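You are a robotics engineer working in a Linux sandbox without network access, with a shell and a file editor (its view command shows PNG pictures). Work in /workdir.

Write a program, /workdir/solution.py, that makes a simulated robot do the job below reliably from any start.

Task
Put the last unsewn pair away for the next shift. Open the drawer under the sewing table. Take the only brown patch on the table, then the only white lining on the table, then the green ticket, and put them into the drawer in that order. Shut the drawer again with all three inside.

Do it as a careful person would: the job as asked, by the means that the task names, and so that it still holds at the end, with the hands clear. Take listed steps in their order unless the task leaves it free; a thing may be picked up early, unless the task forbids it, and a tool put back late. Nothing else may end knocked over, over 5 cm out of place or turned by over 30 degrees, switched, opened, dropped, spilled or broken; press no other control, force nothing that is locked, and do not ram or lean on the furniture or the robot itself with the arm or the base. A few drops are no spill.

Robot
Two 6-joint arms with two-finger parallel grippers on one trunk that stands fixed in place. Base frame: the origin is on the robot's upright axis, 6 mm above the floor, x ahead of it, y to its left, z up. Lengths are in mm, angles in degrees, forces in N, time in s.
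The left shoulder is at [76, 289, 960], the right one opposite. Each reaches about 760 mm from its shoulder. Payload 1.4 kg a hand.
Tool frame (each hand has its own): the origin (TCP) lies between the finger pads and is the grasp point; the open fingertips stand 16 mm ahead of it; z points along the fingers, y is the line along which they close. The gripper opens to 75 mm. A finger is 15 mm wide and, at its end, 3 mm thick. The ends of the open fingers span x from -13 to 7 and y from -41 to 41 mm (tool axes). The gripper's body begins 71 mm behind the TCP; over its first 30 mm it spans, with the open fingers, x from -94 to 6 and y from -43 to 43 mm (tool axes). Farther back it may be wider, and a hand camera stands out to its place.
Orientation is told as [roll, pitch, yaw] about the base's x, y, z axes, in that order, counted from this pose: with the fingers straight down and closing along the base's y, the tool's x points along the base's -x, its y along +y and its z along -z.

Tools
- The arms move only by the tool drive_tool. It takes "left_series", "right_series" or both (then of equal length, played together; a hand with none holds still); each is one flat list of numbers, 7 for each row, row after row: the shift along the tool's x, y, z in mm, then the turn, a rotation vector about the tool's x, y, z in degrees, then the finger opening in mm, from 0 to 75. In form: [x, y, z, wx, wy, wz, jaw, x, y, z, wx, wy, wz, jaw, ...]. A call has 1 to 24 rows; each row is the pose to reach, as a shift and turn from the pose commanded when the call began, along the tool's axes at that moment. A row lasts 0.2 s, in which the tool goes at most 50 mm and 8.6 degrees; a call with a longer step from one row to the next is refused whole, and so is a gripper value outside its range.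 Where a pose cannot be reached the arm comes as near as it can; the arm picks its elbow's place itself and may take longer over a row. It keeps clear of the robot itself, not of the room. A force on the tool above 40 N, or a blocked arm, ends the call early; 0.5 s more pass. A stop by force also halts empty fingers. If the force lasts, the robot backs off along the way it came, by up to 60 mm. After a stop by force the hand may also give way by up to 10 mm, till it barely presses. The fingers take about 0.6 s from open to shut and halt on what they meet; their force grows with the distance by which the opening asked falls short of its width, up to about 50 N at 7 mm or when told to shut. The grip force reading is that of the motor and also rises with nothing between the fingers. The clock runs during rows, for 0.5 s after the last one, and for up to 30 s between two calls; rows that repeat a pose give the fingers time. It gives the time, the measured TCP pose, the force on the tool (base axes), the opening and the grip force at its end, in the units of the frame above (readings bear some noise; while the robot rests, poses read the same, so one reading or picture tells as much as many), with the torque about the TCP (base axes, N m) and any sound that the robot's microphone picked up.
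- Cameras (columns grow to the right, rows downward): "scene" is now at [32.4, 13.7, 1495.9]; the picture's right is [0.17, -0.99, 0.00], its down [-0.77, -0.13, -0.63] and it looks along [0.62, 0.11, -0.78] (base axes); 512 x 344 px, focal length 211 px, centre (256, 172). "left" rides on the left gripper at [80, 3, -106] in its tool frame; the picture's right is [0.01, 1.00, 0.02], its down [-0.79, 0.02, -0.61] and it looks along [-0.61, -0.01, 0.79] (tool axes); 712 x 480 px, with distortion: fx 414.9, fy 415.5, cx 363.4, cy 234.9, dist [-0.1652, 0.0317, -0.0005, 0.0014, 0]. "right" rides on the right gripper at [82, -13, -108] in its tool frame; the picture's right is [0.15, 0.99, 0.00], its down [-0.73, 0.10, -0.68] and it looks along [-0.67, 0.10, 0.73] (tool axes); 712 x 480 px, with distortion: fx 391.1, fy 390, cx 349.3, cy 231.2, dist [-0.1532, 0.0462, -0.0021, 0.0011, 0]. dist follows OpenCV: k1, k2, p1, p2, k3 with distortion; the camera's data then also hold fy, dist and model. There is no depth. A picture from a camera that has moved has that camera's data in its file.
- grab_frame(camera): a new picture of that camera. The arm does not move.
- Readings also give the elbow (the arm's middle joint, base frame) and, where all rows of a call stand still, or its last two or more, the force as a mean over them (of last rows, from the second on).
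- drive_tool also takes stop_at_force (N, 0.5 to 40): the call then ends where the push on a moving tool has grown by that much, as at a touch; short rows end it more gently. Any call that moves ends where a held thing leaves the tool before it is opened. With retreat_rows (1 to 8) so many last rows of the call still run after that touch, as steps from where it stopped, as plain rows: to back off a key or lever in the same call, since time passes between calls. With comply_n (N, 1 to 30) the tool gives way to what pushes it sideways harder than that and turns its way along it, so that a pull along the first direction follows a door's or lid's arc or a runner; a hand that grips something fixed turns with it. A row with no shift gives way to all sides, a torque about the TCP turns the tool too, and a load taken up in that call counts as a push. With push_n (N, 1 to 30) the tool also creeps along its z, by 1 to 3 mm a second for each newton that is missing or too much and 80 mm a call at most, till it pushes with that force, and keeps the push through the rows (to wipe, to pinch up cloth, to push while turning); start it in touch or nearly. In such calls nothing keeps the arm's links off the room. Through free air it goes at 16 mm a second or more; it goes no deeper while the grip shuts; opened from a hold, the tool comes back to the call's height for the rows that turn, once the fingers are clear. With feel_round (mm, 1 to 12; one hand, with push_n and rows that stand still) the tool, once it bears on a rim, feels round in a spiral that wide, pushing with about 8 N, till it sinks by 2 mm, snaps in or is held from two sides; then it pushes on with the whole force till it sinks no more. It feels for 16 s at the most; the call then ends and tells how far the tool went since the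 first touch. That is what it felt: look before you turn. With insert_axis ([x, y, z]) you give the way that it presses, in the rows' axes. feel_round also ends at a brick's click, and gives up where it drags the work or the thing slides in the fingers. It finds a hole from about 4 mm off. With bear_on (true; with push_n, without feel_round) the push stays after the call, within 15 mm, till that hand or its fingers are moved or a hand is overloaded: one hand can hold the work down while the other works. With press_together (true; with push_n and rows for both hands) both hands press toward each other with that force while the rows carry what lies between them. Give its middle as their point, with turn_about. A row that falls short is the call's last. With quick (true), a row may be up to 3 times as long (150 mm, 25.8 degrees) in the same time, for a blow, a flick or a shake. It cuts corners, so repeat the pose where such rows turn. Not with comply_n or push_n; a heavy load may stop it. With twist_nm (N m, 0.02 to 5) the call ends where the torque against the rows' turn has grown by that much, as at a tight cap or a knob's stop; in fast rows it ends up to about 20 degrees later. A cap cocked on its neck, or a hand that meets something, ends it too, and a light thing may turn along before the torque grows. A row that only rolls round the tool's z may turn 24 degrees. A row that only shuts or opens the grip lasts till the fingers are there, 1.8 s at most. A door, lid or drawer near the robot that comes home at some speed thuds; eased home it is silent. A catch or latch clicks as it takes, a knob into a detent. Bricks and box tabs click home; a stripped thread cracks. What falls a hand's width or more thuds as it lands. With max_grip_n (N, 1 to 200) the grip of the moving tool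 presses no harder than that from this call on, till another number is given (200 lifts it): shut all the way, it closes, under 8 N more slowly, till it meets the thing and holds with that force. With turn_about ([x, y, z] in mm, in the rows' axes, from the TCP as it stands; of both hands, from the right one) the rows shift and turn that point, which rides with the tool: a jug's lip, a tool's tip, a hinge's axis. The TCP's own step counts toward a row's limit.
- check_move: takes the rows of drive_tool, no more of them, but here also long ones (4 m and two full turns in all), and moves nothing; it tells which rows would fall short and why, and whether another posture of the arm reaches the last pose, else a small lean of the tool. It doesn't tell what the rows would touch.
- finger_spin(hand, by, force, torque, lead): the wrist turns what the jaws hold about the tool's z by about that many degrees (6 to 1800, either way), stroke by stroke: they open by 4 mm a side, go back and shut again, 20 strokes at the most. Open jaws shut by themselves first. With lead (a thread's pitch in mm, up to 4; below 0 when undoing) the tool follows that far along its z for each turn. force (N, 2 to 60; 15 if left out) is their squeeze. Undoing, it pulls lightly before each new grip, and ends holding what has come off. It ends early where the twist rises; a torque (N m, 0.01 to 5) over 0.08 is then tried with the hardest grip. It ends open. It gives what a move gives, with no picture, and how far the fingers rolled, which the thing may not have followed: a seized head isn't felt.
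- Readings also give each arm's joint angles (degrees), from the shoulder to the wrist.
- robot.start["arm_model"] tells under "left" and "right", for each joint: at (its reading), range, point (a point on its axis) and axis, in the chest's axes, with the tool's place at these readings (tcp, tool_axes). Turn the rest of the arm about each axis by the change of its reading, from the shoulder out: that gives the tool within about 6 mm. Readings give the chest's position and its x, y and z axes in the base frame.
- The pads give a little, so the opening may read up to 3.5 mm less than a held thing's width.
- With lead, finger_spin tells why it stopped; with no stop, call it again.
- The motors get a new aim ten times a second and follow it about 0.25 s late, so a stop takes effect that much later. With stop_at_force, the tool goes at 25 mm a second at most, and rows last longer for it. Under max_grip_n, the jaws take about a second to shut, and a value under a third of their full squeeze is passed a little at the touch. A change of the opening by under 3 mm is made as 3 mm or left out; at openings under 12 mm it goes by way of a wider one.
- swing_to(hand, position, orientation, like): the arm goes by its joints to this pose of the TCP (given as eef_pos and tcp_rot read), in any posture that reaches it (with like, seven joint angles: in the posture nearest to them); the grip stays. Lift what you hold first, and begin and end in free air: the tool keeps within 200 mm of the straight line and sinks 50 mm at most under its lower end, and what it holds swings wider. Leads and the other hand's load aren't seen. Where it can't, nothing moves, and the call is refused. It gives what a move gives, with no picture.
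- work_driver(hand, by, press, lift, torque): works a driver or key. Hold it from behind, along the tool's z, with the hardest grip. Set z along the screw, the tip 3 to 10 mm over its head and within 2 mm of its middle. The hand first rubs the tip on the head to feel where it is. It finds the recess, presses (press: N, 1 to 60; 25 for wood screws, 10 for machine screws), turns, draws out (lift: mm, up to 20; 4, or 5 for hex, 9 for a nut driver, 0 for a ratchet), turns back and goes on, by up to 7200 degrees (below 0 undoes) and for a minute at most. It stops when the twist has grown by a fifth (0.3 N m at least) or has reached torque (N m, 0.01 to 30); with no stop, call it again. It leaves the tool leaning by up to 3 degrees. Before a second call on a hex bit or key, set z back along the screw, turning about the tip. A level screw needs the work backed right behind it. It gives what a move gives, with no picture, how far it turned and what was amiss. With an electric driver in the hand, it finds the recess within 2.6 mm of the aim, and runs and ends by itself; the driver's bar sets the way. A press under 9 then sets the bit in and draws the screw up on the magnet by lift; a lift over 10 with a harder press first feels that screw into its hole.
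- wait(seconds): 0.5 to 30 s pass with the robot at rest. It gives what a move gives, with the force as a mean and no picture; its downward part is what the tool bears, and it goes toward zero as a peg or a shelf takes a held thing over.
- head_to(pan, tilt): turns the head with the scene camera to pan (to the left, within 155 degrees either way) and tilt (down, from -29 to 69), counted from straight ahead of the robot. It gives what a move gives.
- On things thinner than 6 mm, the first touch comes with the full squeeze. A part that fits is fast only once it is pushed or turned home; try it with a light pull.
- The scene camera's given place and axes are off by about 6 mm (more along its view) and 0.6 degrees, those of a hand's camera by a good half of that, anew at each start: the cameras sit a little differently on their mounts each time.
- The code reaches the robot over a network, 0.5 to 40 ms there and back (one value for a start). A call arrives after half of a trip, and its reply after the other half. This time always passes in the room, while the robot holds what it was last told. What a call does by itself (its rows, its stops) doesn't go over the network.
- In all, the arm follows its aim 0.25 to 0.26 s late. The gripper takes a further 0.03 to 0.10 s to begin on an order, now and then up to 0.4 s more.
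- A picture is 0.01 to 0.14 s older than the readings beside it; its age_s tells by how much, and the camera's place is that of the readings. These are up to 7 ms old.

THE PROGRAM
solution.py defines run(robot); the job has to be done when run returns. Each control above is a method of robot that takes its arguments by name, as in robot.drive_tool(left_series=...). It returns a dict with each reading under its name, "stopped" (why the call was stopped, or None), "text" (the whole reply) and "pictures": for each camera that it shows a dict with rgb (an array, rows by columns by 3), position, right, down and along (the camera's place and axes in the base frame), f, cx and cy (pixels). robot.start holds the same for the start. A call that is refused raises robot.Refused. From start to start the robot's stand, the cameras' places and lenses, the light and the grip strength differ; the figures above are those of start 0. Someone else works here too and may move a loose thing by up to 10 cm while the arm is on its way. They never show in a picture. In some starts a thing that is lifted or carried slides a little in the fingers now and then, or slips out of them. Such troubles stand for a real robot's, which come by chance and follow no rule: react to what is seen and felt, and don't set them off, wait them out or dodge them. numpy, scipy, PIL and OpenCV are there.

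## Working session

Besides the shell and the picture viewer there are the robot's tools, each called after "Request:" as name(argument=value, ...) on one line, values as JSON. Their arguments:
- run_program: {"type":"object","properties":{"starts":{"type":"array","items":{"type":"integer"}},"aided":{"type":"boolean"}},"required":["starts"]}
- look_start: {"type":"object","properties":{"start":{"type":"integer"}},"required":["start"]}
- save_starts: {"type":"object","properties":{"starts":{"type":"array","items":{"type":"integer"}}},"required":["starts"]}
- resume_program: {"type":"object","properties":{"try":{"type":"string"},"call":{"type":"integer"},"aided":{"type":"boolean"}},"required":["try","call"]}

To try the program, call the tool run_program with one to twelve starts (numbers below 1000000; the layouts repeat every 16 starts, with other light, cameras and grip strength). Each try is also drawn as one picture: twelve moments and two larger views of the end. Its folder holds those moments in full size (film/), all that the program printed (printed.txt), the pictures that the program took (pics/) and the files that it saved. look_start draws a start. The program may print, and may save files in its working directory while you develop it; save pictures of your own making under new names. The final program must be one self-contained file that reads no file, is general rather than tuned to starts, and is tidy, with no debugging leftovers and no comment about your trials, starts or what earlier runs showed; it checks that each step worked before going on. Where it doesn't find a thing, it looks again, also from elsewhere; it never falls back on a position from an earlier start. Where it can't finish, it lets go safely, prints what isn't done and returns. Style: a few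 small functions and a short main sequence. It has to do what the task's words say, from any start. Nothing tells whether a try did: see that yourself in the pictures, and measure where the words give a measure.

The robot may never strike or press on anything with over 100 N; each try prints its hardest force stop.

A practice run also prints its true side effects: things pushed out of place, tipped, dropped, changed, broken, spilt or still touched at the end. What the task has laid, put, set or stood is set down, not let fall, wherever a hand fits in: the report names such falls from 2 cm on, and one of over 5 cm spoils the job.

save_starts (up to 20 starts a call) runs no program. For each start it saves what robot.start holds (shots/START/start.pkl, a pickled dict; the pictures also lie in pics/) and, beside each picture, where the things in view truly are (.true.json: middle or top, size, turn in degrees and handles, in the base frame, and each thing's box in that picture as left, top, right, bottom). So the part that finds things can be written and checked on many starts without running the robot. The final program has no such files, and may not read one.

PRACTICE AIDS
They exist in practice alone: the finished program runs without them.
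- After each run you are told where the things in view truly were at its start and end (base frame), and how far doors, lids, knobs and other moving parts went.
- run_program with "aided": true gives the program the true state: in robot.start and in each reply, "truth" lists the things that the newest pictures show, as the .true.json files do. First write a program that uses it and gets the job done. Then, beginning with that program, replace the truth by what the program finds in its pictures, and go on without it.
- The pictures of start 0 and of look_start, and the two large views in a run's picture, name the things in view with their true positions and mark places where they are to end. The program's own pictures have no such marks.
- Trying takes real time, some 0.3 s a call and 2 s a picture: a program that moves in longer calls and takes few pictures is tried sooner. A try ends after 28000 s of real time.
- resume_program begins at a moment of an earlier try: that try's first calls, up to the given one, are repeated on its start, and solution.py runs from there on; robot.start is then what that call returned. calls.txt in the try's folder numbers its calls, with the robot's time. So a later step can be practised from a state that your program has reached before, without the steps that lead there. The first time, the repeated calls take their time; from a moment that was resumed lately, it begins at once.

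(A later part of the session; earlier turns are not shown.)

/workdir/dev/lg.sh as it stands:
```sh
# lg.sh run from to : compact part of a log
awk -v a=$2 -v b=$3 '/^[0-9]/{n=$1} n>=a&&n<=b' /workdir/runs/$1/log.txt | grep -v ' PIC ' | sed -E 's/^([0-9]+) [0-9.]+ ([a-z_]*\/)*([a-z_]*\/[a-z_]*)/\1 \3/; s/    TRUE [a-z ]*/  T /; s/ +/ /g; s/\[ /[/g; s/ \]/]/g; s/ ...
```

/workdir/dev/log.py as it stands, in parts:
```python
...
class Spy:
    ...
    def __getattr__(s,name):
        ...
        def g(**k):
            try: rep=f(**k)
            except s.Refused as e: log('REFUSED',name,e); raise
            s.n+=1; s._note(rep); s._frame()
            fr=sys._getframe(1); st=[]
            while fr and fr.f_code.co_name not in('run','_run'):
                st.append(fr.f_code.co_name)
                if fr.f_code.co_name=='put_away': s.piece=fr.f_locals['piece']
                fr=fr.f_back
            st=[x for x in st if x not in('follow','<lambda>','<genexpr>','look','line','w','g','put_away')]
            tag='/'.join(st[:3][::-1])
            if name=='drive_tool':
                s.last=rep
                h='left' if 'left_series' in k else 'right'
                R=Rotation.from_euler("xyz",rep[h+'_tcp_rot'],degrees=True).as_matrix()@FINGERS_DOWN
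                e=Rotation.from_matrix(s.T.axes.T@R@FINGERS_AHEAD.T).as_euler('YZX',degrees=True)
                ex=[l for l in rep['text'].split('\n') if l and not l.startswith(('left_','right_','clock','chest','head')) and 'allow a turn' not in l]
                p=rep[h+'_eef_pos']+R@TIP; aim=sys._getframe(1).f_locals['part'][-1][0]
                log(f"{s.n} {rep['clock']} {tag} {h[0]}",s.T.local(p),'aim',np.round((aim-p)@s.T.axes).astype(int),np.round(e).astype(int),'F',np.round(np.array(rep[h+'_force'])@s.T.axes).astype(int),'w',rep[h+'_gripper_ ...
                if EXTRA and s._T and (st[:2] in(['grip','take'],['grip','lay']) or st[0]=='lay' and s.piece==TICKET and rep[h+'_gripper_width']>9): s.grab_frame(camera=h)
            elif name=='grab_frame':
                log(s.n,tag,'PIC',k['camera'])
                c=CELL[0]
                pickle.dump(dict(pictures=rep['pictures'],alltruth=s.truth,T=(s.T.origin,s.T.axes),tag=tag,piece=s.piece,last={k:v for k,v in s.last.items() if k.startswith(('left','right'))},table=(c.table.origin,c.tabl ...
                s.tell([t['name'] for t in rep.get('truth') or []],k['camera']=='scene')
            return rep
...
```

Request:
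run_program(starts=[100,102,103,105,106,108,111,6], aided=true)

```text
start 100: the program ran to its end; ended at 346 s after 235 calls; force stops 0; side effects: none; picture: runs/013_start100/film.png
truly, at the start (base frame, mm): table drawer middle [547.0, 79.0, 655.0], slid to 37.9 (shut 0.0, open 230.0); brown patch middle [602.0, -41.0, 751.0], its own corners [[516.0, -24.0, 751.0], [601.0, -129.0, 751.0], [688.0, -58.0, 751.0], [603.0, 47.0, 752.0]], 100% lying open; white lining middle [384.0, 150.0, 751.0], its own corners [[299.0, 154.0, 751.0], [395.0, 65.0, 751.0], [468.0, 153.0, 751.0], [372.0, 234.0, 751.0]], 100% lying open; green bundle ticket middle [524.0, 101.0, 751.0], its own corners [[494.0, 121.0, 751.0], [503.0, 70.0, 751.0], [553.0, 82.0, 751.0], [544.0, 133.0, 751.0]], 100% lying open; silver bobbin middle [396.0, 56.0, 648.0], turned -40.0 degrees; silver bobbin middle [427.0, 31.0, 648.0], turned -10.0 degrees; grey tie strip middle [595.0, 119.0, 753.0], its own corners [[553.0, 78.0, 751.0], [553.0, 231.0, 751.0], [567.0, 233.0, 751.0], [557.0, 91.0, 751.0]], 100% lying open; silver bobbin middle [458.0, 5.0, 648.0], turned 20.0 degrees; white tailor chalk middle [532.0, -45.0, 646.0], turned -40.0 degrees
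truly, at the end (base frame, mm): table drawer middle [571.0, 108.0, 655.0], slid to 0.0 (shut 0.0, open 230.0); brown patch middle [573.0, 104.0, 647.0], its own corners [[496.0, 147.0, 645.0], [544.0, 21.0, 652.0], [649.0, 60.0, 645.0], [601.0, 187.0, 644.0]], 100% lying open; white lining middle [575.0, 77.0, 650.0], its own corners [[494.0, 55.0, 657.0], [613.0, 0.0, 651.0], [654.0, 106.0, 644.0], [537.0, 153.0, 645.0]], 100% lying open; green bundle ticket middle [582.0, 100.0, 649.0], its own corners [[549.0, 112.0, 650.0], [570.0, 65.0, 656.0], [616.0, 88.0, 647.0], [595.0, 135.0, 646.0]], 100% lying open
truly, parts that move: table drawer slides from 0 (shut) to 230 (open) mm: 37.9 at the start, -0 to 207.2 on the way, 0 at the end; needle bar slides from -1 (shut) to 32 (open) mm: 0 at the start, 0 to 0 on the way, 0 at the end; bobbin slide plate slides from 0 (shut) to 50 (open) mm: 0 at the start, 0 to 0 on the way, 0 at the end; presser foot slides from 0 (shut) to 12 (open) mm: 12 at the start, 12 to 12 on the way, 12 at the end; feed dog slides from -5 (shut) to 5 (open) mm: 0 at the start, 0 to 0 on the way, 0 at the end; foot lifter lever turns from 0 (shut) to 80 (open) degrees: 80 at the start, 80 to 80 on the way, 80 at the end; foot pressure knob turns from -180 (shut) to 180 (open) degrees: 0 at the start, 0 to 0 on the way, 0 at the end; thread take-up lever turns from -2 (shut) to 58 (open) degrees: 0 at the start, 0 to 0 on the way, 0 at the end
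The patch, the lining and the ticket lie in the shut drawer.

start 102: the program ran to its end; ended at 323 s after 219 calls; force stops 0; side effects: none; picture: runs/013_start102/film.png
truly, at the start (base frame, mm): table drawer middle [556.0, 31.0, 672.0], slid to 36.3 (shut 0.0, open 230.0); brown patch middle [599.0, -95.0, 769.0], its own corners [[515.0, -70.0, 769.0], [591.0, -182.0, 769.0], [684.0, -119.0, 769.0], [608.0, -7.0, 769.0]], 100% lying open; white lining middle [398.0, 114.0, 769.0], its own corners [[314.0, 126.0, 769.0], [402.0, 29.0, 769.0], [482.0, 110.0, 769.0], [394.0, 199.0, 769.0]], 100% lying open; green bundle ticket middle [534.0, 54.0, 769.0], its own corners [[506.0, 76.0, 769.0], [510.0, 25.0, 769.0], [561.0, 32.0, 769.0], [557.0, 84.0, 769.0]], 100% lying open; silver bobbin middle [404.0, 21.0, 666.0], turned -45.0 degrees; silver bobbin middle [432.0, -7.0, 666.0], turned -15.0 degrees; silver bobbin middle [461.0, -35.0, 666.0], turned 15.0 degrees; grey tie strip middle [606.0, 65.0, 770.0], its own corners [[561.0, 28.0, 769.0], [574.0, 181.0, 769.0], [588.0, 181.0, 769.0], [566.0, 41.0, 769.0]], 100% lying open; white tailor chalk middle [531.0, -92.0, 664.0], turned -45.0 degrees
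truly, at the end (base frame, mm): table drawer middle [581.0, 57.0, 672.0], slid to 0.0 (shut 0.0, open 230.0); brown patch middle [572.0, 36.0, 666.0], its own corners [[490.0, 65.0, 672.0], [559.0, -51.0, 668.0], [655.0, 6.0, 662.0], [585.0, 122.0, 661.0]], 100% lying open; white lining middle [577.0, 25.0, 667.0], its own corners [[492.0, 20.0, 675.0], [598.0, -57.0, 669.0], [660.0, 39.0, 661.0], [555.0, 107.0, 662.0]], 100% lying open; green bundle ticket middle [575.0, 42.0, 668.0], its own corners [[544.0, 60.0, 668.0], [558.0, 11.0, 678.0], [606.0, 24.0, 667.0], [593.0, 75.0, 664.0]], 100% lying open
truly, parts that move: table drawer slides from 0 (shut) to 230 (open) mm: 36.3 at the start, -0 to 203 on the way, 0 at the end; main tension knob turns from -180 (shut) to 180 (open) degrees: 0 at the start, 0 to 0 on the way, 0 at the end; bobbin slide plate slides from 0 (shut) to 50 (open) mm: 0 at the start, 0 to 0 on the way, 0 at the end; presser foot slides from 0 (shut) to 12 (open) mm: 12 at the start, 12 to 12 on the way, 12 at the end; foot pressure knob turns from -180 (shut) to 180 (open) degrees: 0 at the start, 0 to 0 on the way, 0 at the end; feed dog slides from -5 (shut) to 5 (open) mm: 0 at the start, 0 to 0 on the way, 0 at the end; foot lifter lever turns from 0 (shut) to 80 (open) degrees: 80 at the start, 80 to 80 on the way, 80 at the end; needle bar slides from -1 (shut) to 32 (open) mm: 0 at the start, 0 to 0 on the way, 0 at the end
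The patch, the lining and the ticket lie in the shut drawer.

start 103: the program ran to its end; ended at 391 s after 274 calls; force stops 0; side effects: none; picture: runs/013_start103/film.png
truly, at the start (base frame, mm): table drawer middle [708.0, -6.0, 673.0], slid to 0.0 (shut 0.0, open 230.0); brown patch middle [728.0, -158.0, 770.0], its own corners [[643.0, -134.0, 770.0], [720.0, -245.0, 770.0], [812.0, -181.0, 770.0], [735.0, -70.0, 770.0]], 100% lying open; white lining middle [524.0, 49.0, 769.0], its own corners [[440.0, 60.0, 769.0], [529.0, -37.0, 769.0], [608.0, 46.0, 769.0], [519.0, 134.0, 769.0]], 100% lying open; green bundle ticket middle [660.0, -10.0, 769.0], its own corners [[632.0, 12.0, 769.0], [637.0, -39.0, 769.0], [688.0, -32.0, 769.0], [683.0, 20.0, 769.0]], 100% lying open
truly, at the end (base frame, mm): table drawer middle [708.0, -6.0, 673.0], slid to 0.0 (shut 0.0, open 230.0); brown patch middle [682.0, -37.0, 667.0], its own corners [[602.0, -2.0, 675.0], [662.0, -122.0, 669.0], [762.0, -72.0, 667.0], [701.0, 49.0, 662.0]], 100% lying open; white lining middle [685.0, -56.0, 669.0], its own corners [[609.0, -19.0, 677.0], [663.0, -138.0, 669.0], [764.0, -86.0, 669.0], [706.0, 26.0, 664.0]], 100% lying open; green bundle ticket middle [697.0, -36.0, 669.0], its own corners [[671.0, -11.0, 667.0], [670.0, -63.0, 671.0], [722.0, -61.0, 671.0], [723.0, -9.0, 667.0]], 100% lying open
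truly, parts that move: table drawer slides from 0 (shut) to 230 (open) mm: 0 at the start, 0 to 208.5 on the way, 0 at the end; bobbin slide plate slides from 0 (shut) to 50 (open) mm: 0 at the start, 0 to 0 on the way, 0 at the end; main tension knob turns from -180 (shut) to 180 (open) degrees: 0 at the start, 0 to 0 on the way, 0 at the end; presser foot slides from 0 (shut) to 12 (open) mm: 12 at the start, 12 to 12 on the way, 12 at the end; needle bar slides from -1 (shut) to 32 (open) mm: 0 at the start, 0 to 0 on the way, 0 at the end; foot pressure knob turns from -180 (shut) to 180 (open) degrees: 0 at the start, 0 to 0 on the way, 0 at the end; feed dog slides from -5 (shut) to 5 (open) mm: 0 at the start, 0 to 0 on the way, 0 at the end; thread take-up lever turns from -2 (shut) to 58 (open) degrees: 0 at the start, 0 to 0 on the way, 0 at the end
The patch, the lining and the ticket lie in the shut drawer.

start 105: the program ran to its end; ended at 326 s after 234 calls; force stops 0; side effects: none; picture: runs/013_start105/film.png
truly, at the start (base frame, mm): table drawer middle [512.0, 48.0, 657.0], slid to 37.6 (shut 0.0, open 230.0); brown patch middle [561.0, -75.0, 754.0], its own corners [[476.0, -54.0, 754.0], [556.0, -163.0, 754.0], [647.0, -96.0, 754.0], [566.0, 13.0, 754.0]], 100% lying open; white lining middle [352.0, 126.0, 753.0], its own corners [[267.0, 134.0, 753.0], [360.0, 41.0, 753.0], [436.0, 125.0, 753.0], [344.0, 210.0, 753.0]], 100% lying open; green bundle ticket middle [490.0, 71.0, 753.0], its own corners [[461.0, 92.0, 753.0], [468.0, 41.0, 753.0], [518.0, 50.0, 753.0], [512.0, 102.0, 753.0]], 100% lying open; grey tie strip middle [561.0, 85.0, 755.0], its own corners [[518.0, 46.0, 754.0], [525.0, 199.0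, 754.0], [539.0, 200.0, 754.0], [522.0, 59.0, 754.0]], 100% lying open; silver bobbin middle [361.0, 32.0, 650.0], turned -43.0 degrees; silver bobbin middle [390.0, 5.0, 650.0], turned -13.0 degrees; silver bobbin middle [419.0, -22.0, 650.0], turned 17.0 degrees; white tailor chalk middle [492.0, -75.0, 648.0], turned -43.0 degrees
truly, at the end (base frame, mm): table drawer middle [537.0, 76.0, 657.0], slid to 0.0 (shut 0.0, open 230.0); brown patch middle [515.0, 86.0, 649.0], its own corners [[431.0, 112.0, 651.0], [504.0, -1.0, 656.0], [598.0, 58.0, 646.0], [525.0, 173.0, 646.0]], 100% lying open; white lining middle [526.0, 57.0, 652.0], its own corners [[443.0, 72.0, 660.0], [528.0, -28.0, 656.0], [610.0, 50.0, 646.0], [524.0, 142.0, 647.0]], 100% lying open; green bundle ticket middle [528.0, 73.0, 651.0], its own corners [[497.0, 91.0, 650.0], [509.0, 41.0, 658.0], [558.0, 54.0, 652.0], [547.0, 105.0, 649.0]], 100% lying open
truly, parts that move: table drawer slides from 0 (shut) to 230 (open) mm: 37.6 at the start, -0 to 206.4 on the way, 0 at the end; main tension knob turns from -180 (shut) to 180 (open) degrees: 0 at the start, 0 to 0 on the way, 0 at the end; bobbin slide plate slides from 0 (shut) to 50 (open) mm: 0 at the start, 0 to 0 on the way, 0 at the end; presser foot slides from 0 (shut) to 12 (open) mm: 12 at the start, 12 to 12 on the way, 12 at the end; needle bar slides from -1 (shut) to 32 (open) mm: 0 at the start, 0 to 0 on the way, 0 at the end; foot lifter lever turns from 0 (shut) to 80 (open) degrees: 80 at the start, 80 to 80 on the way, 80 at the end; foot pressure knob turns from -180 (shut) to 180 (open) degrees: 0 at the start, 0 to 0 on the way, 0 at the end; feed dog slides from -5 (shut) to 5 (open) mm: 0 at the start,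 0 to 0 on the way, 0 at the end
The patch, the lining and the ticket lie in the shut drawer.

start 106: the program ran to its end; ended at 365 s after 247 calls; force stops 0; side effects: none; picture: runs/013_start106/film.png
truly, at the start (base frame, mm): table drawer middle [661.0, -28.0, 655.0], slid to 39.0 (shut 0.0, open 230.0); brown patch middle [603.0, -147.0, 752.0], its own corners [[562.0, -68.0, 752.0], [533.0, -201.0, 752.0], [643.0, -225.0, 752.0], [672.0, -92.0, 752.0]], 100% lying open; white lining middle [616.0, 143.0, 751.0], its own corners [[567.0, 212.0, 751.0], [557.0, 81.0, 751.0], [671.0, 79.0, 751.0], [675.0, 205.0, 751.0]], 100% lying open; green bundle ticket middle [666.0, 3.0, 751.0], its own corners [[663.0, 39.0, 751.0], [628.0, 0.0, 751.0], [669.0, -32.0, 751.0], [703.0, 7.0, 751.0]], 100% lying open; upper tension knob middle [638.0, -368.0, 976.0], turned to -0.0 degrees (shut -180.0, open 180.0); main tension knob middle [643.0, -362.0, 860.0], turned to 0.0 degrees (shut -180.0, open 180.0); thread take-up lever middle [664.0, -328.0, 983.0], turned to 0.0 degrees (shut -2.0, open 58.0); slower key middle [614.0, -683.0, 965.0], slid to -0.0 (shut 0.0, open 2.0); stitch length dial middle [635.0, -628.0, 891.0], turned to -30.0 degrees (shut -90.0, open 90.0); faster key middle [613.0, -711.0, 965.0], slid to -0.0 (shut 0.0, open 2.0); screwdriver cord middle [565.0, -641.0, 750.0]; black screwdriver middle [586.0, -619.0, 758.0], turned 60.0 degrees; reverse lever middle [626.0, -649.0, 825.0], turned to -0.0 degrees (shut 0.0, open 25.0)
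truly, at the end (base frame, mm): table drawer middle [700.0, -29.0, 655.0], slid to 0.0 (shut 0.0, open 230.0); brown patch middle [694.0, -10.0, 647.0], its own corners [[652.0, 67.0, 651.0], [627.0, -66.0, 653.0], [737.0, -86.0, 644.0], [762.0, 47.0, 644.0]], 100% lying open; drawer under the table top [664.0, -28.0, 643.0], turned -92.0 degrees; white lining middle [684.0, -42.0, 649.0], its own corners [[620.0, 12.0, 661.0], [643.0, -117.0, 652.0], [753.0, -90.0, 644.0], [724.0, 32.0, 645.0]], 100% lying open
truly, parts that move: table drawer slides from 0 (shut) to 230 (open) mm: 39 at the start, -0 to 207.3 on the way, 0 at the end; upper tension knob turns from -180 (shut) to 180 (open) degrees: -0 at the start, -0 to -0 on the way, -0 at the end; main tension knob turns from -180 (shut) to 180 (open) degrees: 0 at the start, 0 to 0 on the way, 0 at the end; thread take-up lever turns from -2 (shut) to 58 (open) degrees: 0 at the start, 0 to 0 on the way, 0 at the end; slower key slides from 0 (shut) to 2 (open) mm: -0 at the start, -0 to -0 on the way, -0 at the end; stitch length dial turns from -90 (shut) to 90 (open) degrees: -30 at the start, -30 to -30 on the way, -30 at the end; faster key slides from 0 (shut) to 2 (open) mm: -0 at the start, -0 to -0 on the way, -0 at the end; reverse lever turns from 0 (shut) to 25 (open) degrees: -0 at the start, -0 to -0 on the way, -0 at the end
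The patch, the lining and the ticket lie in the shut drawer.

start 108: the program ran to its end; ended at 323 s after 230 calls; force stops 0; side effects: none; picture: runs/013_start108/film.png
truly, at the start (base frame, mm): table drawer middle [409.0, 478.0, 659.0], slid to 0.0 (shut 0.0, open 230.0); brown patch middle [526.0, 380.0, 755.0], its own corners [[448.0, 340.0, 755.0], [580.0, 311.0, 755.0], [604.0, 420.0, 755.0], [472.0, 450.0, 755.0]], 100% lying open; white lining middle [237.0, 393.0, 755.0], its own corners [[167.0, 344.0, 755.0], [298.0, 334.0, 755.0], [301.0, 448.0, 755.0], [175.0, 452.0, 755.0]], 100% lying open; green bundle ticket middle [376.0, 443.0, 755.0], its own corners [[341.0, 440.0, 755.0], [380.0, 406.0, 755.0], [412.0, 446.0, 755.0], [373.0, 480.0, 755.0]], 100% lying open; grey tie strip middle [421.0, 500.0, 756.0], its own corners [[414.0, 442.0, 755.0], [319.0, 563.0, 755.0], [329.0, 573.0, 755.0], [409.0, 455.0, 755.0]], 100% lying open
truly, at the end (base frame, mm): table drawer middle [409.0, 478.0, 659.0], slid to 0.0 (shut 0.0, open 230.0); brown patch middle [392.0, 459.0, 652.0], its own corners [[316.0, 415.0, 660.0], [449.0, 393.0, 655.0], [468.0, 503.0, 648.0], [334.0, 525.0, 647.0]], 100% lying open; drawer under the table top [408.0, 442.0, 647.0], turned -2.0 degrees; white lining middle [429.0, 463.0, 653.0], its own corners [[363.0, 409.0, 661.0], [494.0, 408.0, 653.0], [489.0, 521.0, 647.0], [363.0, 517.0, 648.0]], 100% lying open; green bundle ticket middle [411.0, 471.0, 653.0], its own corners [[376.0, 465.0, 654.0], [417.0, 434.0, 657.0], [446.0, 477.0, 653.0], [404.0, 508.0, 650.0]], 100% lying open
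truly, parts that move: table drawer slides from 0 (shut) to 230 (open) mm: 0 at the start, 0 to 201.7 on the way, 0 at the end; foot pressure knob turns from -180 (shut) to 180 (open) degrees: 0 at the start, 0 to 0 on the way, 0 at the end; foot lifter lever turns from 0 (shut) to 80 (open) degrees: 80 at the start, 80 to 80 on the way, 80 at the end; bobbin slide plate slides from 0 (shut) to 50 (open) mm: 0 at the start, 0 to 0 on the way, 0 at the end; needle bar slides from -1 (shut) to 32 (open) mm: 0 at the start, 0 to 0 on the way, 0 at the end; presser foot slides from 0 (shut) to 12 (open) mm: 12 at the start, 12 to 12 on the way, 12 at the end; feed dog slides from -5 (shut) to 5 (open) mm: 0 at the start, 0 to 0 on the way, 0 at the end; main tension knob turns from -180 (shut) to 180 (open) degrees: 0 at the start, 0 to 0 on the way, 0 at the end
The patch, the lining and the ticket lie in the shut drawer.

start 111: the program ran to its end; ended at 331 s after 233 calls; force stops 0; side effects: none; picture: runs/013_start111/film.png
truly, at the start (base frame, mm): table drawer middle [616.0, -157.0, 663.0], slid to 41.0 (shut 0.0, open 230.0); brown patch middle [558.0, -275.0, 760.0], its own corners [[519.0, -196.0, 760.0], [488.0, -328.0, 760.0], [597.0, -354.0, 760.0], [628.0, -222.0, 760.0]], 100% lying open; white lining middle [575.0, 15.0, 759.0], its own corners [[527.0, 85.0, 759.0], [516.0, -46.0, 759.0], [629.0, -50.0, 759.0], [635.0, 75.0, 759.0]], 100% lying open; green bundle ticket middle [623.0, -126.0, 759.0], its own corners [[621.0, -90.0, 759.0], [586.0, -129.0, 759.0], [626.0, -161.0, 759.0], [661.0, -123.0, 759.0]], 100% lying open; thread take-up lever middle [617.0, -458.0, 991.0], turned to 0.0 degrees (shut -2.0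, open 58.0); upper tension knob middle [590.0, -497.0, 984.0], turned to -0.0 degrees (shut -180.0, open 180.0); silver bobbin middle [507.0, -52.0, 656.0], turned -92.0 degrees; main tension knob middle [595.0, -491.0, 868.0], turned to 0.0 degrees (shut -180.0, open 180.0); silver bobbin middle [505.0, -92.0, 656.0], turned -62.0 degrees; white tailor chalk middle [509.0, -222.0, 654.0], turned -92.0 degrees; silver bobbin middle [503.0, -132.0, 656.0], turned -32.0 degrees; gold bobbin middle [552.0, -54.0, 656.0], turned -92.0 degrees; gold bobbin middle [550.0, -94.0, 656.0], turned -72.0 degrees
truly, at the end (base frame, mm): table drawer middle [657.0, -159.0, 663.0], slid to -0.0 (shut 0.0, open 230.0); brown patch middle [651.0, -167.0, 655.0], its own corners [[611.0, -89.0, 660.0], [581.0, -221.0, 659.0], [691.0, -246.0, 652.0], [720.0, -114.0, 652.0]], 100% lying open; drawer under the table top [621.0, -158.0, 651.0], turned -92.0 degrees; green bundle ticket middle [633.0, -176.0, 659.0], its own corners [[625.0, -141.0, 659.0], [596.0, -185.0, 663.0], [641.0, -211.0, 659.0], [669.0, -167.0, 655.0]], 100% lying open
truly, parts that move: table drawer slides from 0 (shut) to 230 (open) mm: 41 at the start, -0 to 193.4 on the way, -0 at the end; thread take-up lever turns from -2 (shut) to 58 (open) degrees: 0 at the start, 0 to 0 on the way, 0 at the end; upper tension knob turns from -180 (shut) to 180 (open) degrees: -0 at the start, -0 to -0 on the way, -0 at the end; main tension knob turns from -180 (shut) to 180 (open) degrees: 0 at the start, 0 to 0 on the way, 0 at the end; bobbin slide plate slides from 0 (shut) to 50 (open) mm: 0 at the start, 0 to 0 on the way, 0 at the end; feed dog slides from -5 (shut) to 5 (open) mm: 0 at the start, 0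 to 0 on the way, 0 at the end; needle bar slides from -1 (shut) to 32 (open) mm: 0 at the start, 0 to 0 on the way, 0 at the end; presser foot slides from 0 (shut) to 12 (open) mm: 12 at the start, 12 to 12 on the way, 12 at the end
The patch, the lining and the ticket lie in the shut drawer.

start 6: the program ran to its end; ended at 353 s after 234 calls; force stops 0; side effects: none; picture: runs/013_start6/film.png
truly, at the start (base frame, mm): table drawer middle [556.0, 31.0, 672.0], slid to 36.3 (shut 0.0, open 230.0); brown patch middle [599.0, -95.0, 769.0], its own corners [[515.0, -71.0, 769.0], [591.0, -183.0, 769.0], [684.0, -119.0, 769.0], [608.0, -7.0, 769.0]], 100% lying open; white lining middle [398.0, 114.0, 769.0], its own corners [[314.0, 126.0, 769.0], [402.0, 29.0, 769.0], [482.0, 110.0, 769.0], [394.0, 199.0, 769.0]], 100% lying open; green bundle ticket middle [534.0, 54.0, 769.0], its own corners [[506.0, 76.0, 769.0], [510.0, 24.0, 769.0], [561.0, 32.0, 769.0], [557.0, 83.0, 769.0]], 100% lying open; silver bobbin middle [404.0, 21.0, 666.0], turned -45.0 degrees; silver bobbin middle [432.0, -7.0, 666.0], turned -15.0 degrees; grey tie strip middle [606.0, 65.0, 770.0], its own corners [[561.0, 28.0, 769.0], [574.0, 181.0, 769.0], [588.0, 181.0, 769.0], [566.0, 41.0, 769.0]], 100% lying open; silver bobbin middle [461.0, -35.0, 666.0], turned 15.0 degrees
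truly, at the end (base frame, mm): table drawer middle [581.0, 57.0, 672.0], slid to 0.0 (shut 0.0, open 230.0); brown patch middle [578.0, 15.0, 666.0], its own corners [[493.0, 38.0, 673.0], [571.0, -73.0, 668.0], [662.0, -9.0, 662.0], [585.0, 102.0, 661.0]], 100% lying open; white lining middle [582.0, 16.0, 667.0], its own corners [[498.0, 27.0, 675.0], [587.0, -69.0, 669.0], [666.0, 13.0, 662.0], [576.0, 100.0, 662.0]], 100% lying open; green bundle ticket middle [589.0, 42.0, 667.0], its own corners [[554.0, 43.0, 669.0], [588.0, 5.0, 671.0], [625.0, 41.0, 665.0], [590.0, 80.0, 664.0]], 100% lying open
truly, parts that move: table drawer slides from 0 (shut) to 230 (open) mm: 36.3 at the start, -0 to 197.4 on the way, 0 at the end; main tension knob turns from -180 (shut) to 180 (open) degrees: 0 at the start, 0 to 0 on the way, 0 at the end; bobbin slide plate slides from 0 (shut) to 50 (open) mm: 0 at the start, 0 to 0 on the way, 0 at the end; feed dog slides from -5 (shut) to 5 (open) mm: 0 at the start, 0 to 0 on the way, 0 at the end; needle bar slides from -1 (shut) to 32 (open) mm: 0 at the start, 0 to 0 on the way, 0 at the end; presser foot slides from 0 (shut) to 12 (open) mm: 12 at the start, 12 to 12 on the way, 12 at the end; foot pressure knob turns from -180 (shut) to 180 (open) degrees: 0 at the start, 0 to 0 on the way, 0 at the end; thread take-up lever turns from -2 (shut) to 58 (open) degrees: 0 at the start, 0 to 0 on the way, 0 at the end
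The patch, the lining and the ticket lie in the shut drawer.
```

```bash
cd /workdir && python3 dev/dg.py 013 | cut -c1-200 | sed -E 's/ IN ([a-z]+) +\[.*/ \1/' ; grep -c thud runs/013*/log.txt | sed 's/.*start//' | tr '\n' ' '; grep -h -A2 'look_down PIC' runs/013*/log.txt | grep outline | cut -c28-
```

```text
013_start100 
  9:Hr215,42,50,30,90 h2.50 h2.38 w9.9 
  27:Sr65,0,-50 55:Tr-75,24,0,90,-100,70 over=18 brown
  87:Sl75,0,50 115:Tr57,30,0,90,-115,70 over=15 white
  148:Sl75,-15,50 177:Tr15,24,0,90,-70,50 over=19 green
  213:Hr0,70,42,15,90 h3.10 h2.78 w9.9
013_start102 
  9:Hr215,42,35,30,90 h2.74 h2.82 w10.1 
  26:Sr65,0,-50 45:Tr-76,24,0,90,-100,70 over=19 brown
  75:Sr75,0,50 101:Tr49,30,0,90,-100,70 over=20 white
  131:Sl75,-15,50 164:Tr36,30,0,90,-70,50 over=21 green
  200:Hr0,70,42,15,90 h3.15 h3.08 w9.9
013_start103 
  9:Hr215,42,50,0,90 h1.33 h1.60 w9.6 
  26:Hr215,60,60,0,90 h2.66 h2.61 w9.6 
  44:Sr45,-15,-65 69:Tr-62,12,-15,90,-115,70 over=21 brown
  98:Sr65,0,65 163:Tr96,18,0,90,-115,70 over=22 white
  192:Sr45,0,-65 223:Tr26,12,0,90,-70,50 over=25 green
  253:Hr0,50,42,0,90 h2.87 h2.27 w9.9
013_start105 
  9:Hr215,42,35,30,90 h2.78 h2.66 w9.8 
  27:Sr75,0,-50 50:Tr-96,30,0,90,-100,70 over=15 brown
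  83:Sr75,0,65 114:Tr-20,30,0,90,-100,70 over=18 white
  145:Sr65,0,50 179:Tr-27,30,0,90,-70,50 over=23 green
  212:Hr0,70,42,30,90 h2.83 h2.46 w9.8
013_start106 
  9:Hr215,42,80,15,-90 h2.44 h2.01 w9.8 
  29:Sr65,0,50 54:Tr-94,12,-15,-90,-100,70 over=17 brown
  86:Sl75,-30,-90 
  89:Sl55,15,50 125:Tl101,18,0,90,-100,70 over=12 white
  158:Sr45,0,65 189:Tr28,12,0,-90,-70,50 over=20 green
  223:Hr0,70,42,-15,-90 h1.93 h1.85 w9.8
013_start108 
  8:Hl215,42,70,0,90 h1.72 h1.87 w9.5 
  29:Sl75,0,50 55:Tl-90,24,-15,90,-100,70 over=16 brown
  85:Sl75,30,50 88:NONE 112:Tl66,30,0,90,-100,70 over=9 white
  142:Sl75,0,50 175:Tl25,24,-15,90,-70,60 over=22 green
  205:Hl0,60,42,0,90 h3.04 h2.19 w9.2
013_start111 
  9:Hl200,42,80,0,90 h2.61 h2.17 w9.8 
  30:Sr75,0,50 54:Tr-90,30,-15,-90,-85,70 over=15 brown
  86:Sr65,15,50 115:Tr90,30,0,-90,-85,70 over=13 white
  149:Sr65,15,50 181:Tr27,18,-15,-90,-70,60 over=21 green
  212:Hr0,80,42,0,-90 h1.53 h1.74 w9.9
013_start6 
  9:Hr215,42,35,30,90 h2.55 h2.44 w12.0 
  27:Sr65,0,-50 
  30:Sr55,0,65 
  32:Sr65,-15,-65 
  35:Sr65,-15,-35 56:Tr-80,24,0,90,-100,70 over=25 brown
  88:Sl115,0,0 
  91:Sr75,0,50 120:Tr58,30,0,90,-100,70 over=12 white
  149:Sl75,-15,35 177:Tr16,30,0,90,-70,60 over=18 green
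  213:Hr0,70,42,15,90 h3.07 h2.62 w9.7
100/log.txt:0 102/log.txt:0 103/log.txt:0 105/log.txt:0 106/log.txt:1 108/log.txt:0 111/log.txt:0 6/log.txt:1 g [22.1 84.8] [141.9 211.2] mid [ 82. 148.] 1.18 [119.8 126.4   0. ]
g [10.5 95.2] [145.5 260.8] mid [ 78. 178.] 1.72 [131.6 163.4  -4. ]
```

View /workdir/runs/013_start103/film.png

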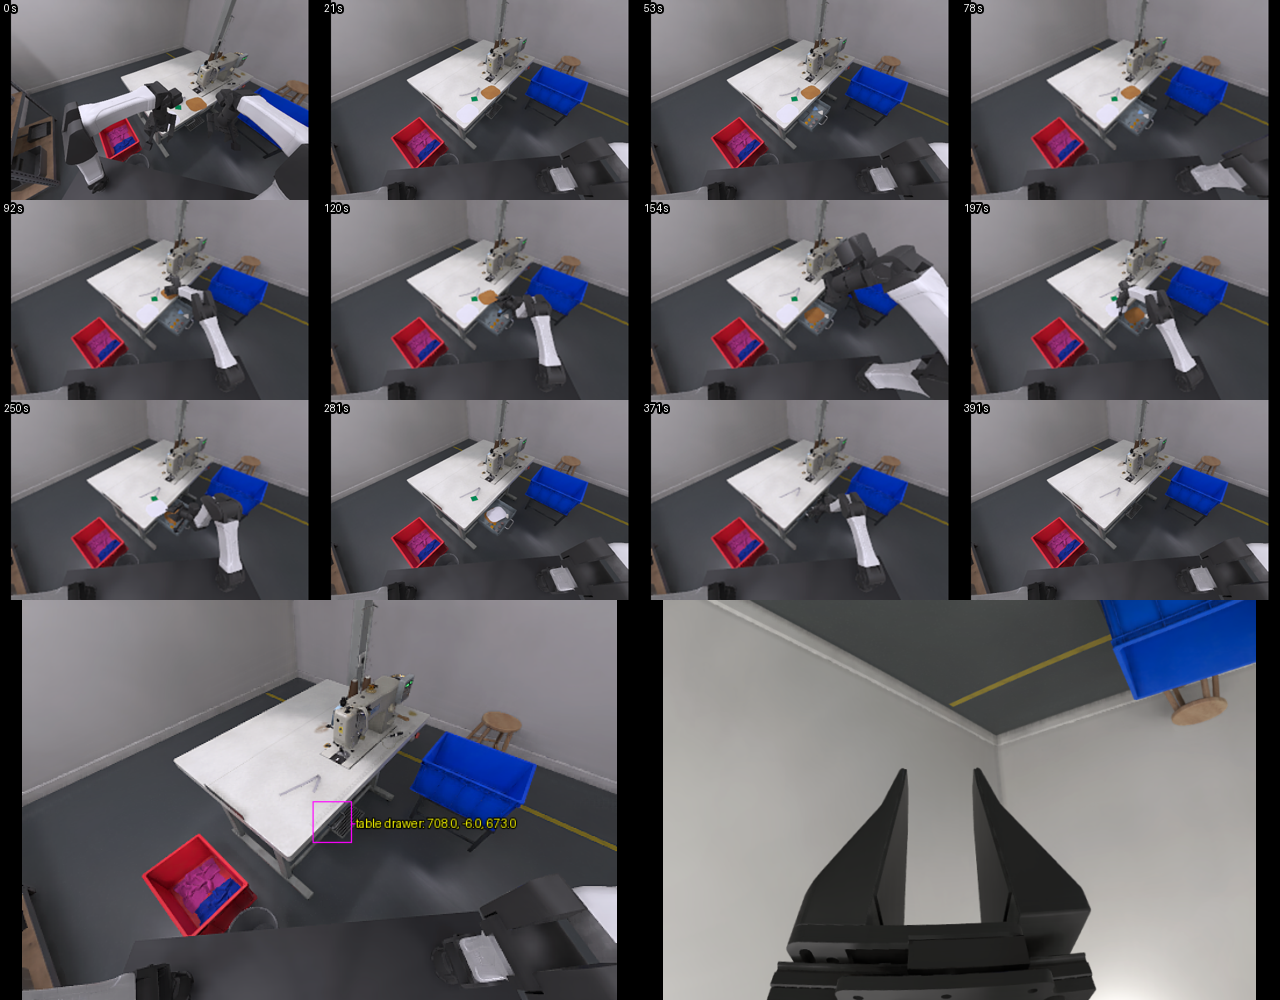

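```bash
cd /workdir && sed -i "s/not in('run','_run')/not in('run','_run','carry_out')/" dev/log.py; sh dev/lg.sh 013_start103 11 25 120 | grep -v park; echo; sh dev/lg.sh 013_start103 108 163 110 | grep -v '^ T' | awk 'NR<22 || NR>62'; echo; sh dev/lg.sh 013_start6 27 40 110 | grep 'outline\|piece'
```

```text
11 grip_handle/travel r [-112 16 -40] aim [-2 4 -4] [45 -1 90] F [-1 -2 2] w 46 0
 > find_handle 1.33 [42 8 13 1 0 2]
13 grip_handle/reach r [-46 10 -53] aim [1 1 -5] [42 0 90] F [-3 4 3] w 33 0
14 reach/shift r [-46 11 -60] aim [2 0 -3] [42 0 90] F [-2 0 1] w 33 0
 > find_handle 1.60 [9 -0 -3 -0 -0 -1]
16 grip_handle/reach r [-5 9 -84] aim [0 1 -6] [41 0 90] F [-3 3 2] w 33 0
17 reach/shift r [-6 11 -91] aim [1 0 -5] [42 0 90] F [-5 3 4] w 33 0
18 grip_handle/grip r [-3 10 -88] aim [-3 1 -8] [41 0 89] F [-2 1 3] w 9 60
19 open_drawer/move_drawer r [-146 6 -90] aim [-16 5 -1] [48 -2 88] F [10 -6 -5] w 9 60
20 open_drawer/move_drawer r [-162 6 -90] aim [-15 6 -1] [50 -2 88] F [8 -1 -1] w 9 60
21 move_drawer/relax r [-161 6 -90] aim [-1 -1 0] [50 -2 88] F [1 0 -1] w 9 60
22 move_drawer/grip r [-161 6 -91] aim [-1 -1 0] [50 -2 88] F [1 2 1] w 29 0
23 move_drawer/shift r [-194 7 -55] aim [0 0 3] [50 -2 88] F [2 -2 -5] w 29 0

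108 touch/shift r [78 170 11] aim [-2 2 -8] [64 0 65] F [0 0 2] w 0 46
109 touch/shift r [80 170 7] aim [-4 2 -10] [64 0 65] F [3 -1 2] w 0 46
110 touch/shift r [82 169 6] aim [-7 3 -16] [63 -1 65] F [-8 2 4] w 0 46
111 touch/shift r [86 169 6] aim [-11 4 -22] [62 -1 65] F [-4 2 5] w 0 46
112 slide_to_edge/shift r [86 169 6] aim [-11 4 -14] [62 -1 65] F [-7 2 3] w 0 46
 > outline white lining [15 102] [140 249] mid [78 176] 1.25 [125 146 0]
 > find_edge 0.27 -1 -0 [3 178 4]
114 slide_to_edge/shift r [72 171 7] aim [-17 2 -15] [61 -1 65] F [11 -3 1] w 0 46
 > outline white lining [-0 100] [128 251] mid [64 176] 1.14 [125 149 -4]
 > find_edge 0.27 -3 -0 [0 178 4]
116 slide_to_edge/shift r [58 172 6] aim [-17 0 -14] [61 0 65] F [7 -2 3] w 0 45
 > outline white lining [-10 102] [118 253] mid [54 178] 1.05 [125 149 -4]
 > find_edge 0.13 -9 0 [-8 180 3]
118 slide_to_edge/shift r [41 131 5] aim [-12 -3 -13] [62 0 65] F [-4 2 2] w 0 46
 > outline white lining [-24 58] [116 214] mid [46 136] 1.19 [125 146 165]
 > find_edge 0.15 8 -0 [-0 138 2]
120 slide_to_edge/shift r [56 96 5] aim [-7 -2 -13] [63 0 65] F [-10 5 3] w 0 46
 > outline white lining [-19 21] [123 178] mid [52 100] 1.34 [125 146 163]
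 > find_edge 0.13 -9 0 [-8 102 2]
122 slide_to_edge/shift r [54 94 5] aim [-14 0 -13] [62 0 65] F [6 -2 1] w 0 46
 > outline white lining [-13 21] [129 178] mid [58 100] 1.25 [125 146 163]
 > outline white lining [-27 19] [119 180] mid [46 100] 1.20 [119 147 154]
 > find_edge 0.13 2 0 [1 102 2]
152 slide_to_edge/shift r [57 92 4] aim [-5 1 -13] [63 0 65] F [-12 4 2] w 0 46
 > outline white lining [-20 15] [124 176] mid [52 96] 1.36 [125 149 161]
 > find_edge 0.13 -8 0 [-6 98 2]
154 slide_to_edge/shift r [56 91 5] aim [-12 3 -13] [62 0 65] F [8 -4 2] w 0 46
 > outline white lining [-14 15] [130 176] mid [58 96] 1.23 [125 149 161]
 > find_edge 0.13 -3 -0 [-9 98 2]
156 slide_to_edge/shift r [51 92 5] aim [-16 2 -13] [62 -1 65] F [6 -2 2] w 0 46
 > outline white lining [-17 17] [129 178] mid [56 98] 1.13 [119 147 154]
 > find_edge 0.14 9 -0 [-0 100 2]
158 slide_to_edge/shift r [50 93 5] aim [-8 1 -13] [63 0 65] F [-7 3 3] w 0 46
 > outline white lining [-27 13] [119 178] mid [46 96] 1.20 [119 153 156]
 > find_edge 0.13 2 0 [1 98 2]
160 slide_to_edge/shift r [56 93 5] aim [-6 1 -13] [63 0 65] F [-11 4 3] w 0 46
161 slide_to_edge/relax r [58 92 6] aim [-1 1 -1] [63 0 65] F [4 -2 0] w 0 46
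162 slide_to_edge/shift r [55 93 33] aim [4 0 11] [64 0 66] F [8 -3 -3] w 0 46
 > outline white lining [-24 11] [128 180] mid [52 96] 1.38 [119 158 150]
 > find_edge 0.29 4 0 [5 98 2]
 > choose the white lining's rim right [96 18 0 90 -115 70] room 30

 > outline brown patch [-4 -208] [144 -36] mid [70 -122]
 > choose the piece right [65 0 -50] room 30
 > outline brown patch [18 -180] [182 -2] mid [100 -91]
 > choose the piece right [55 0 65] room 30
 > outline brown patch [18 -230] [186 -32] mid [102 -131]
 > choose the piece right [65 -15 -65] room 30
 > outline brown patch [14 -184] [164 -10] mid [89 -97]
 > choose the piece right [65 -15 -35] room 30
 > outline brown patch [22 -194] [188 -6] mid [105 -100]
```

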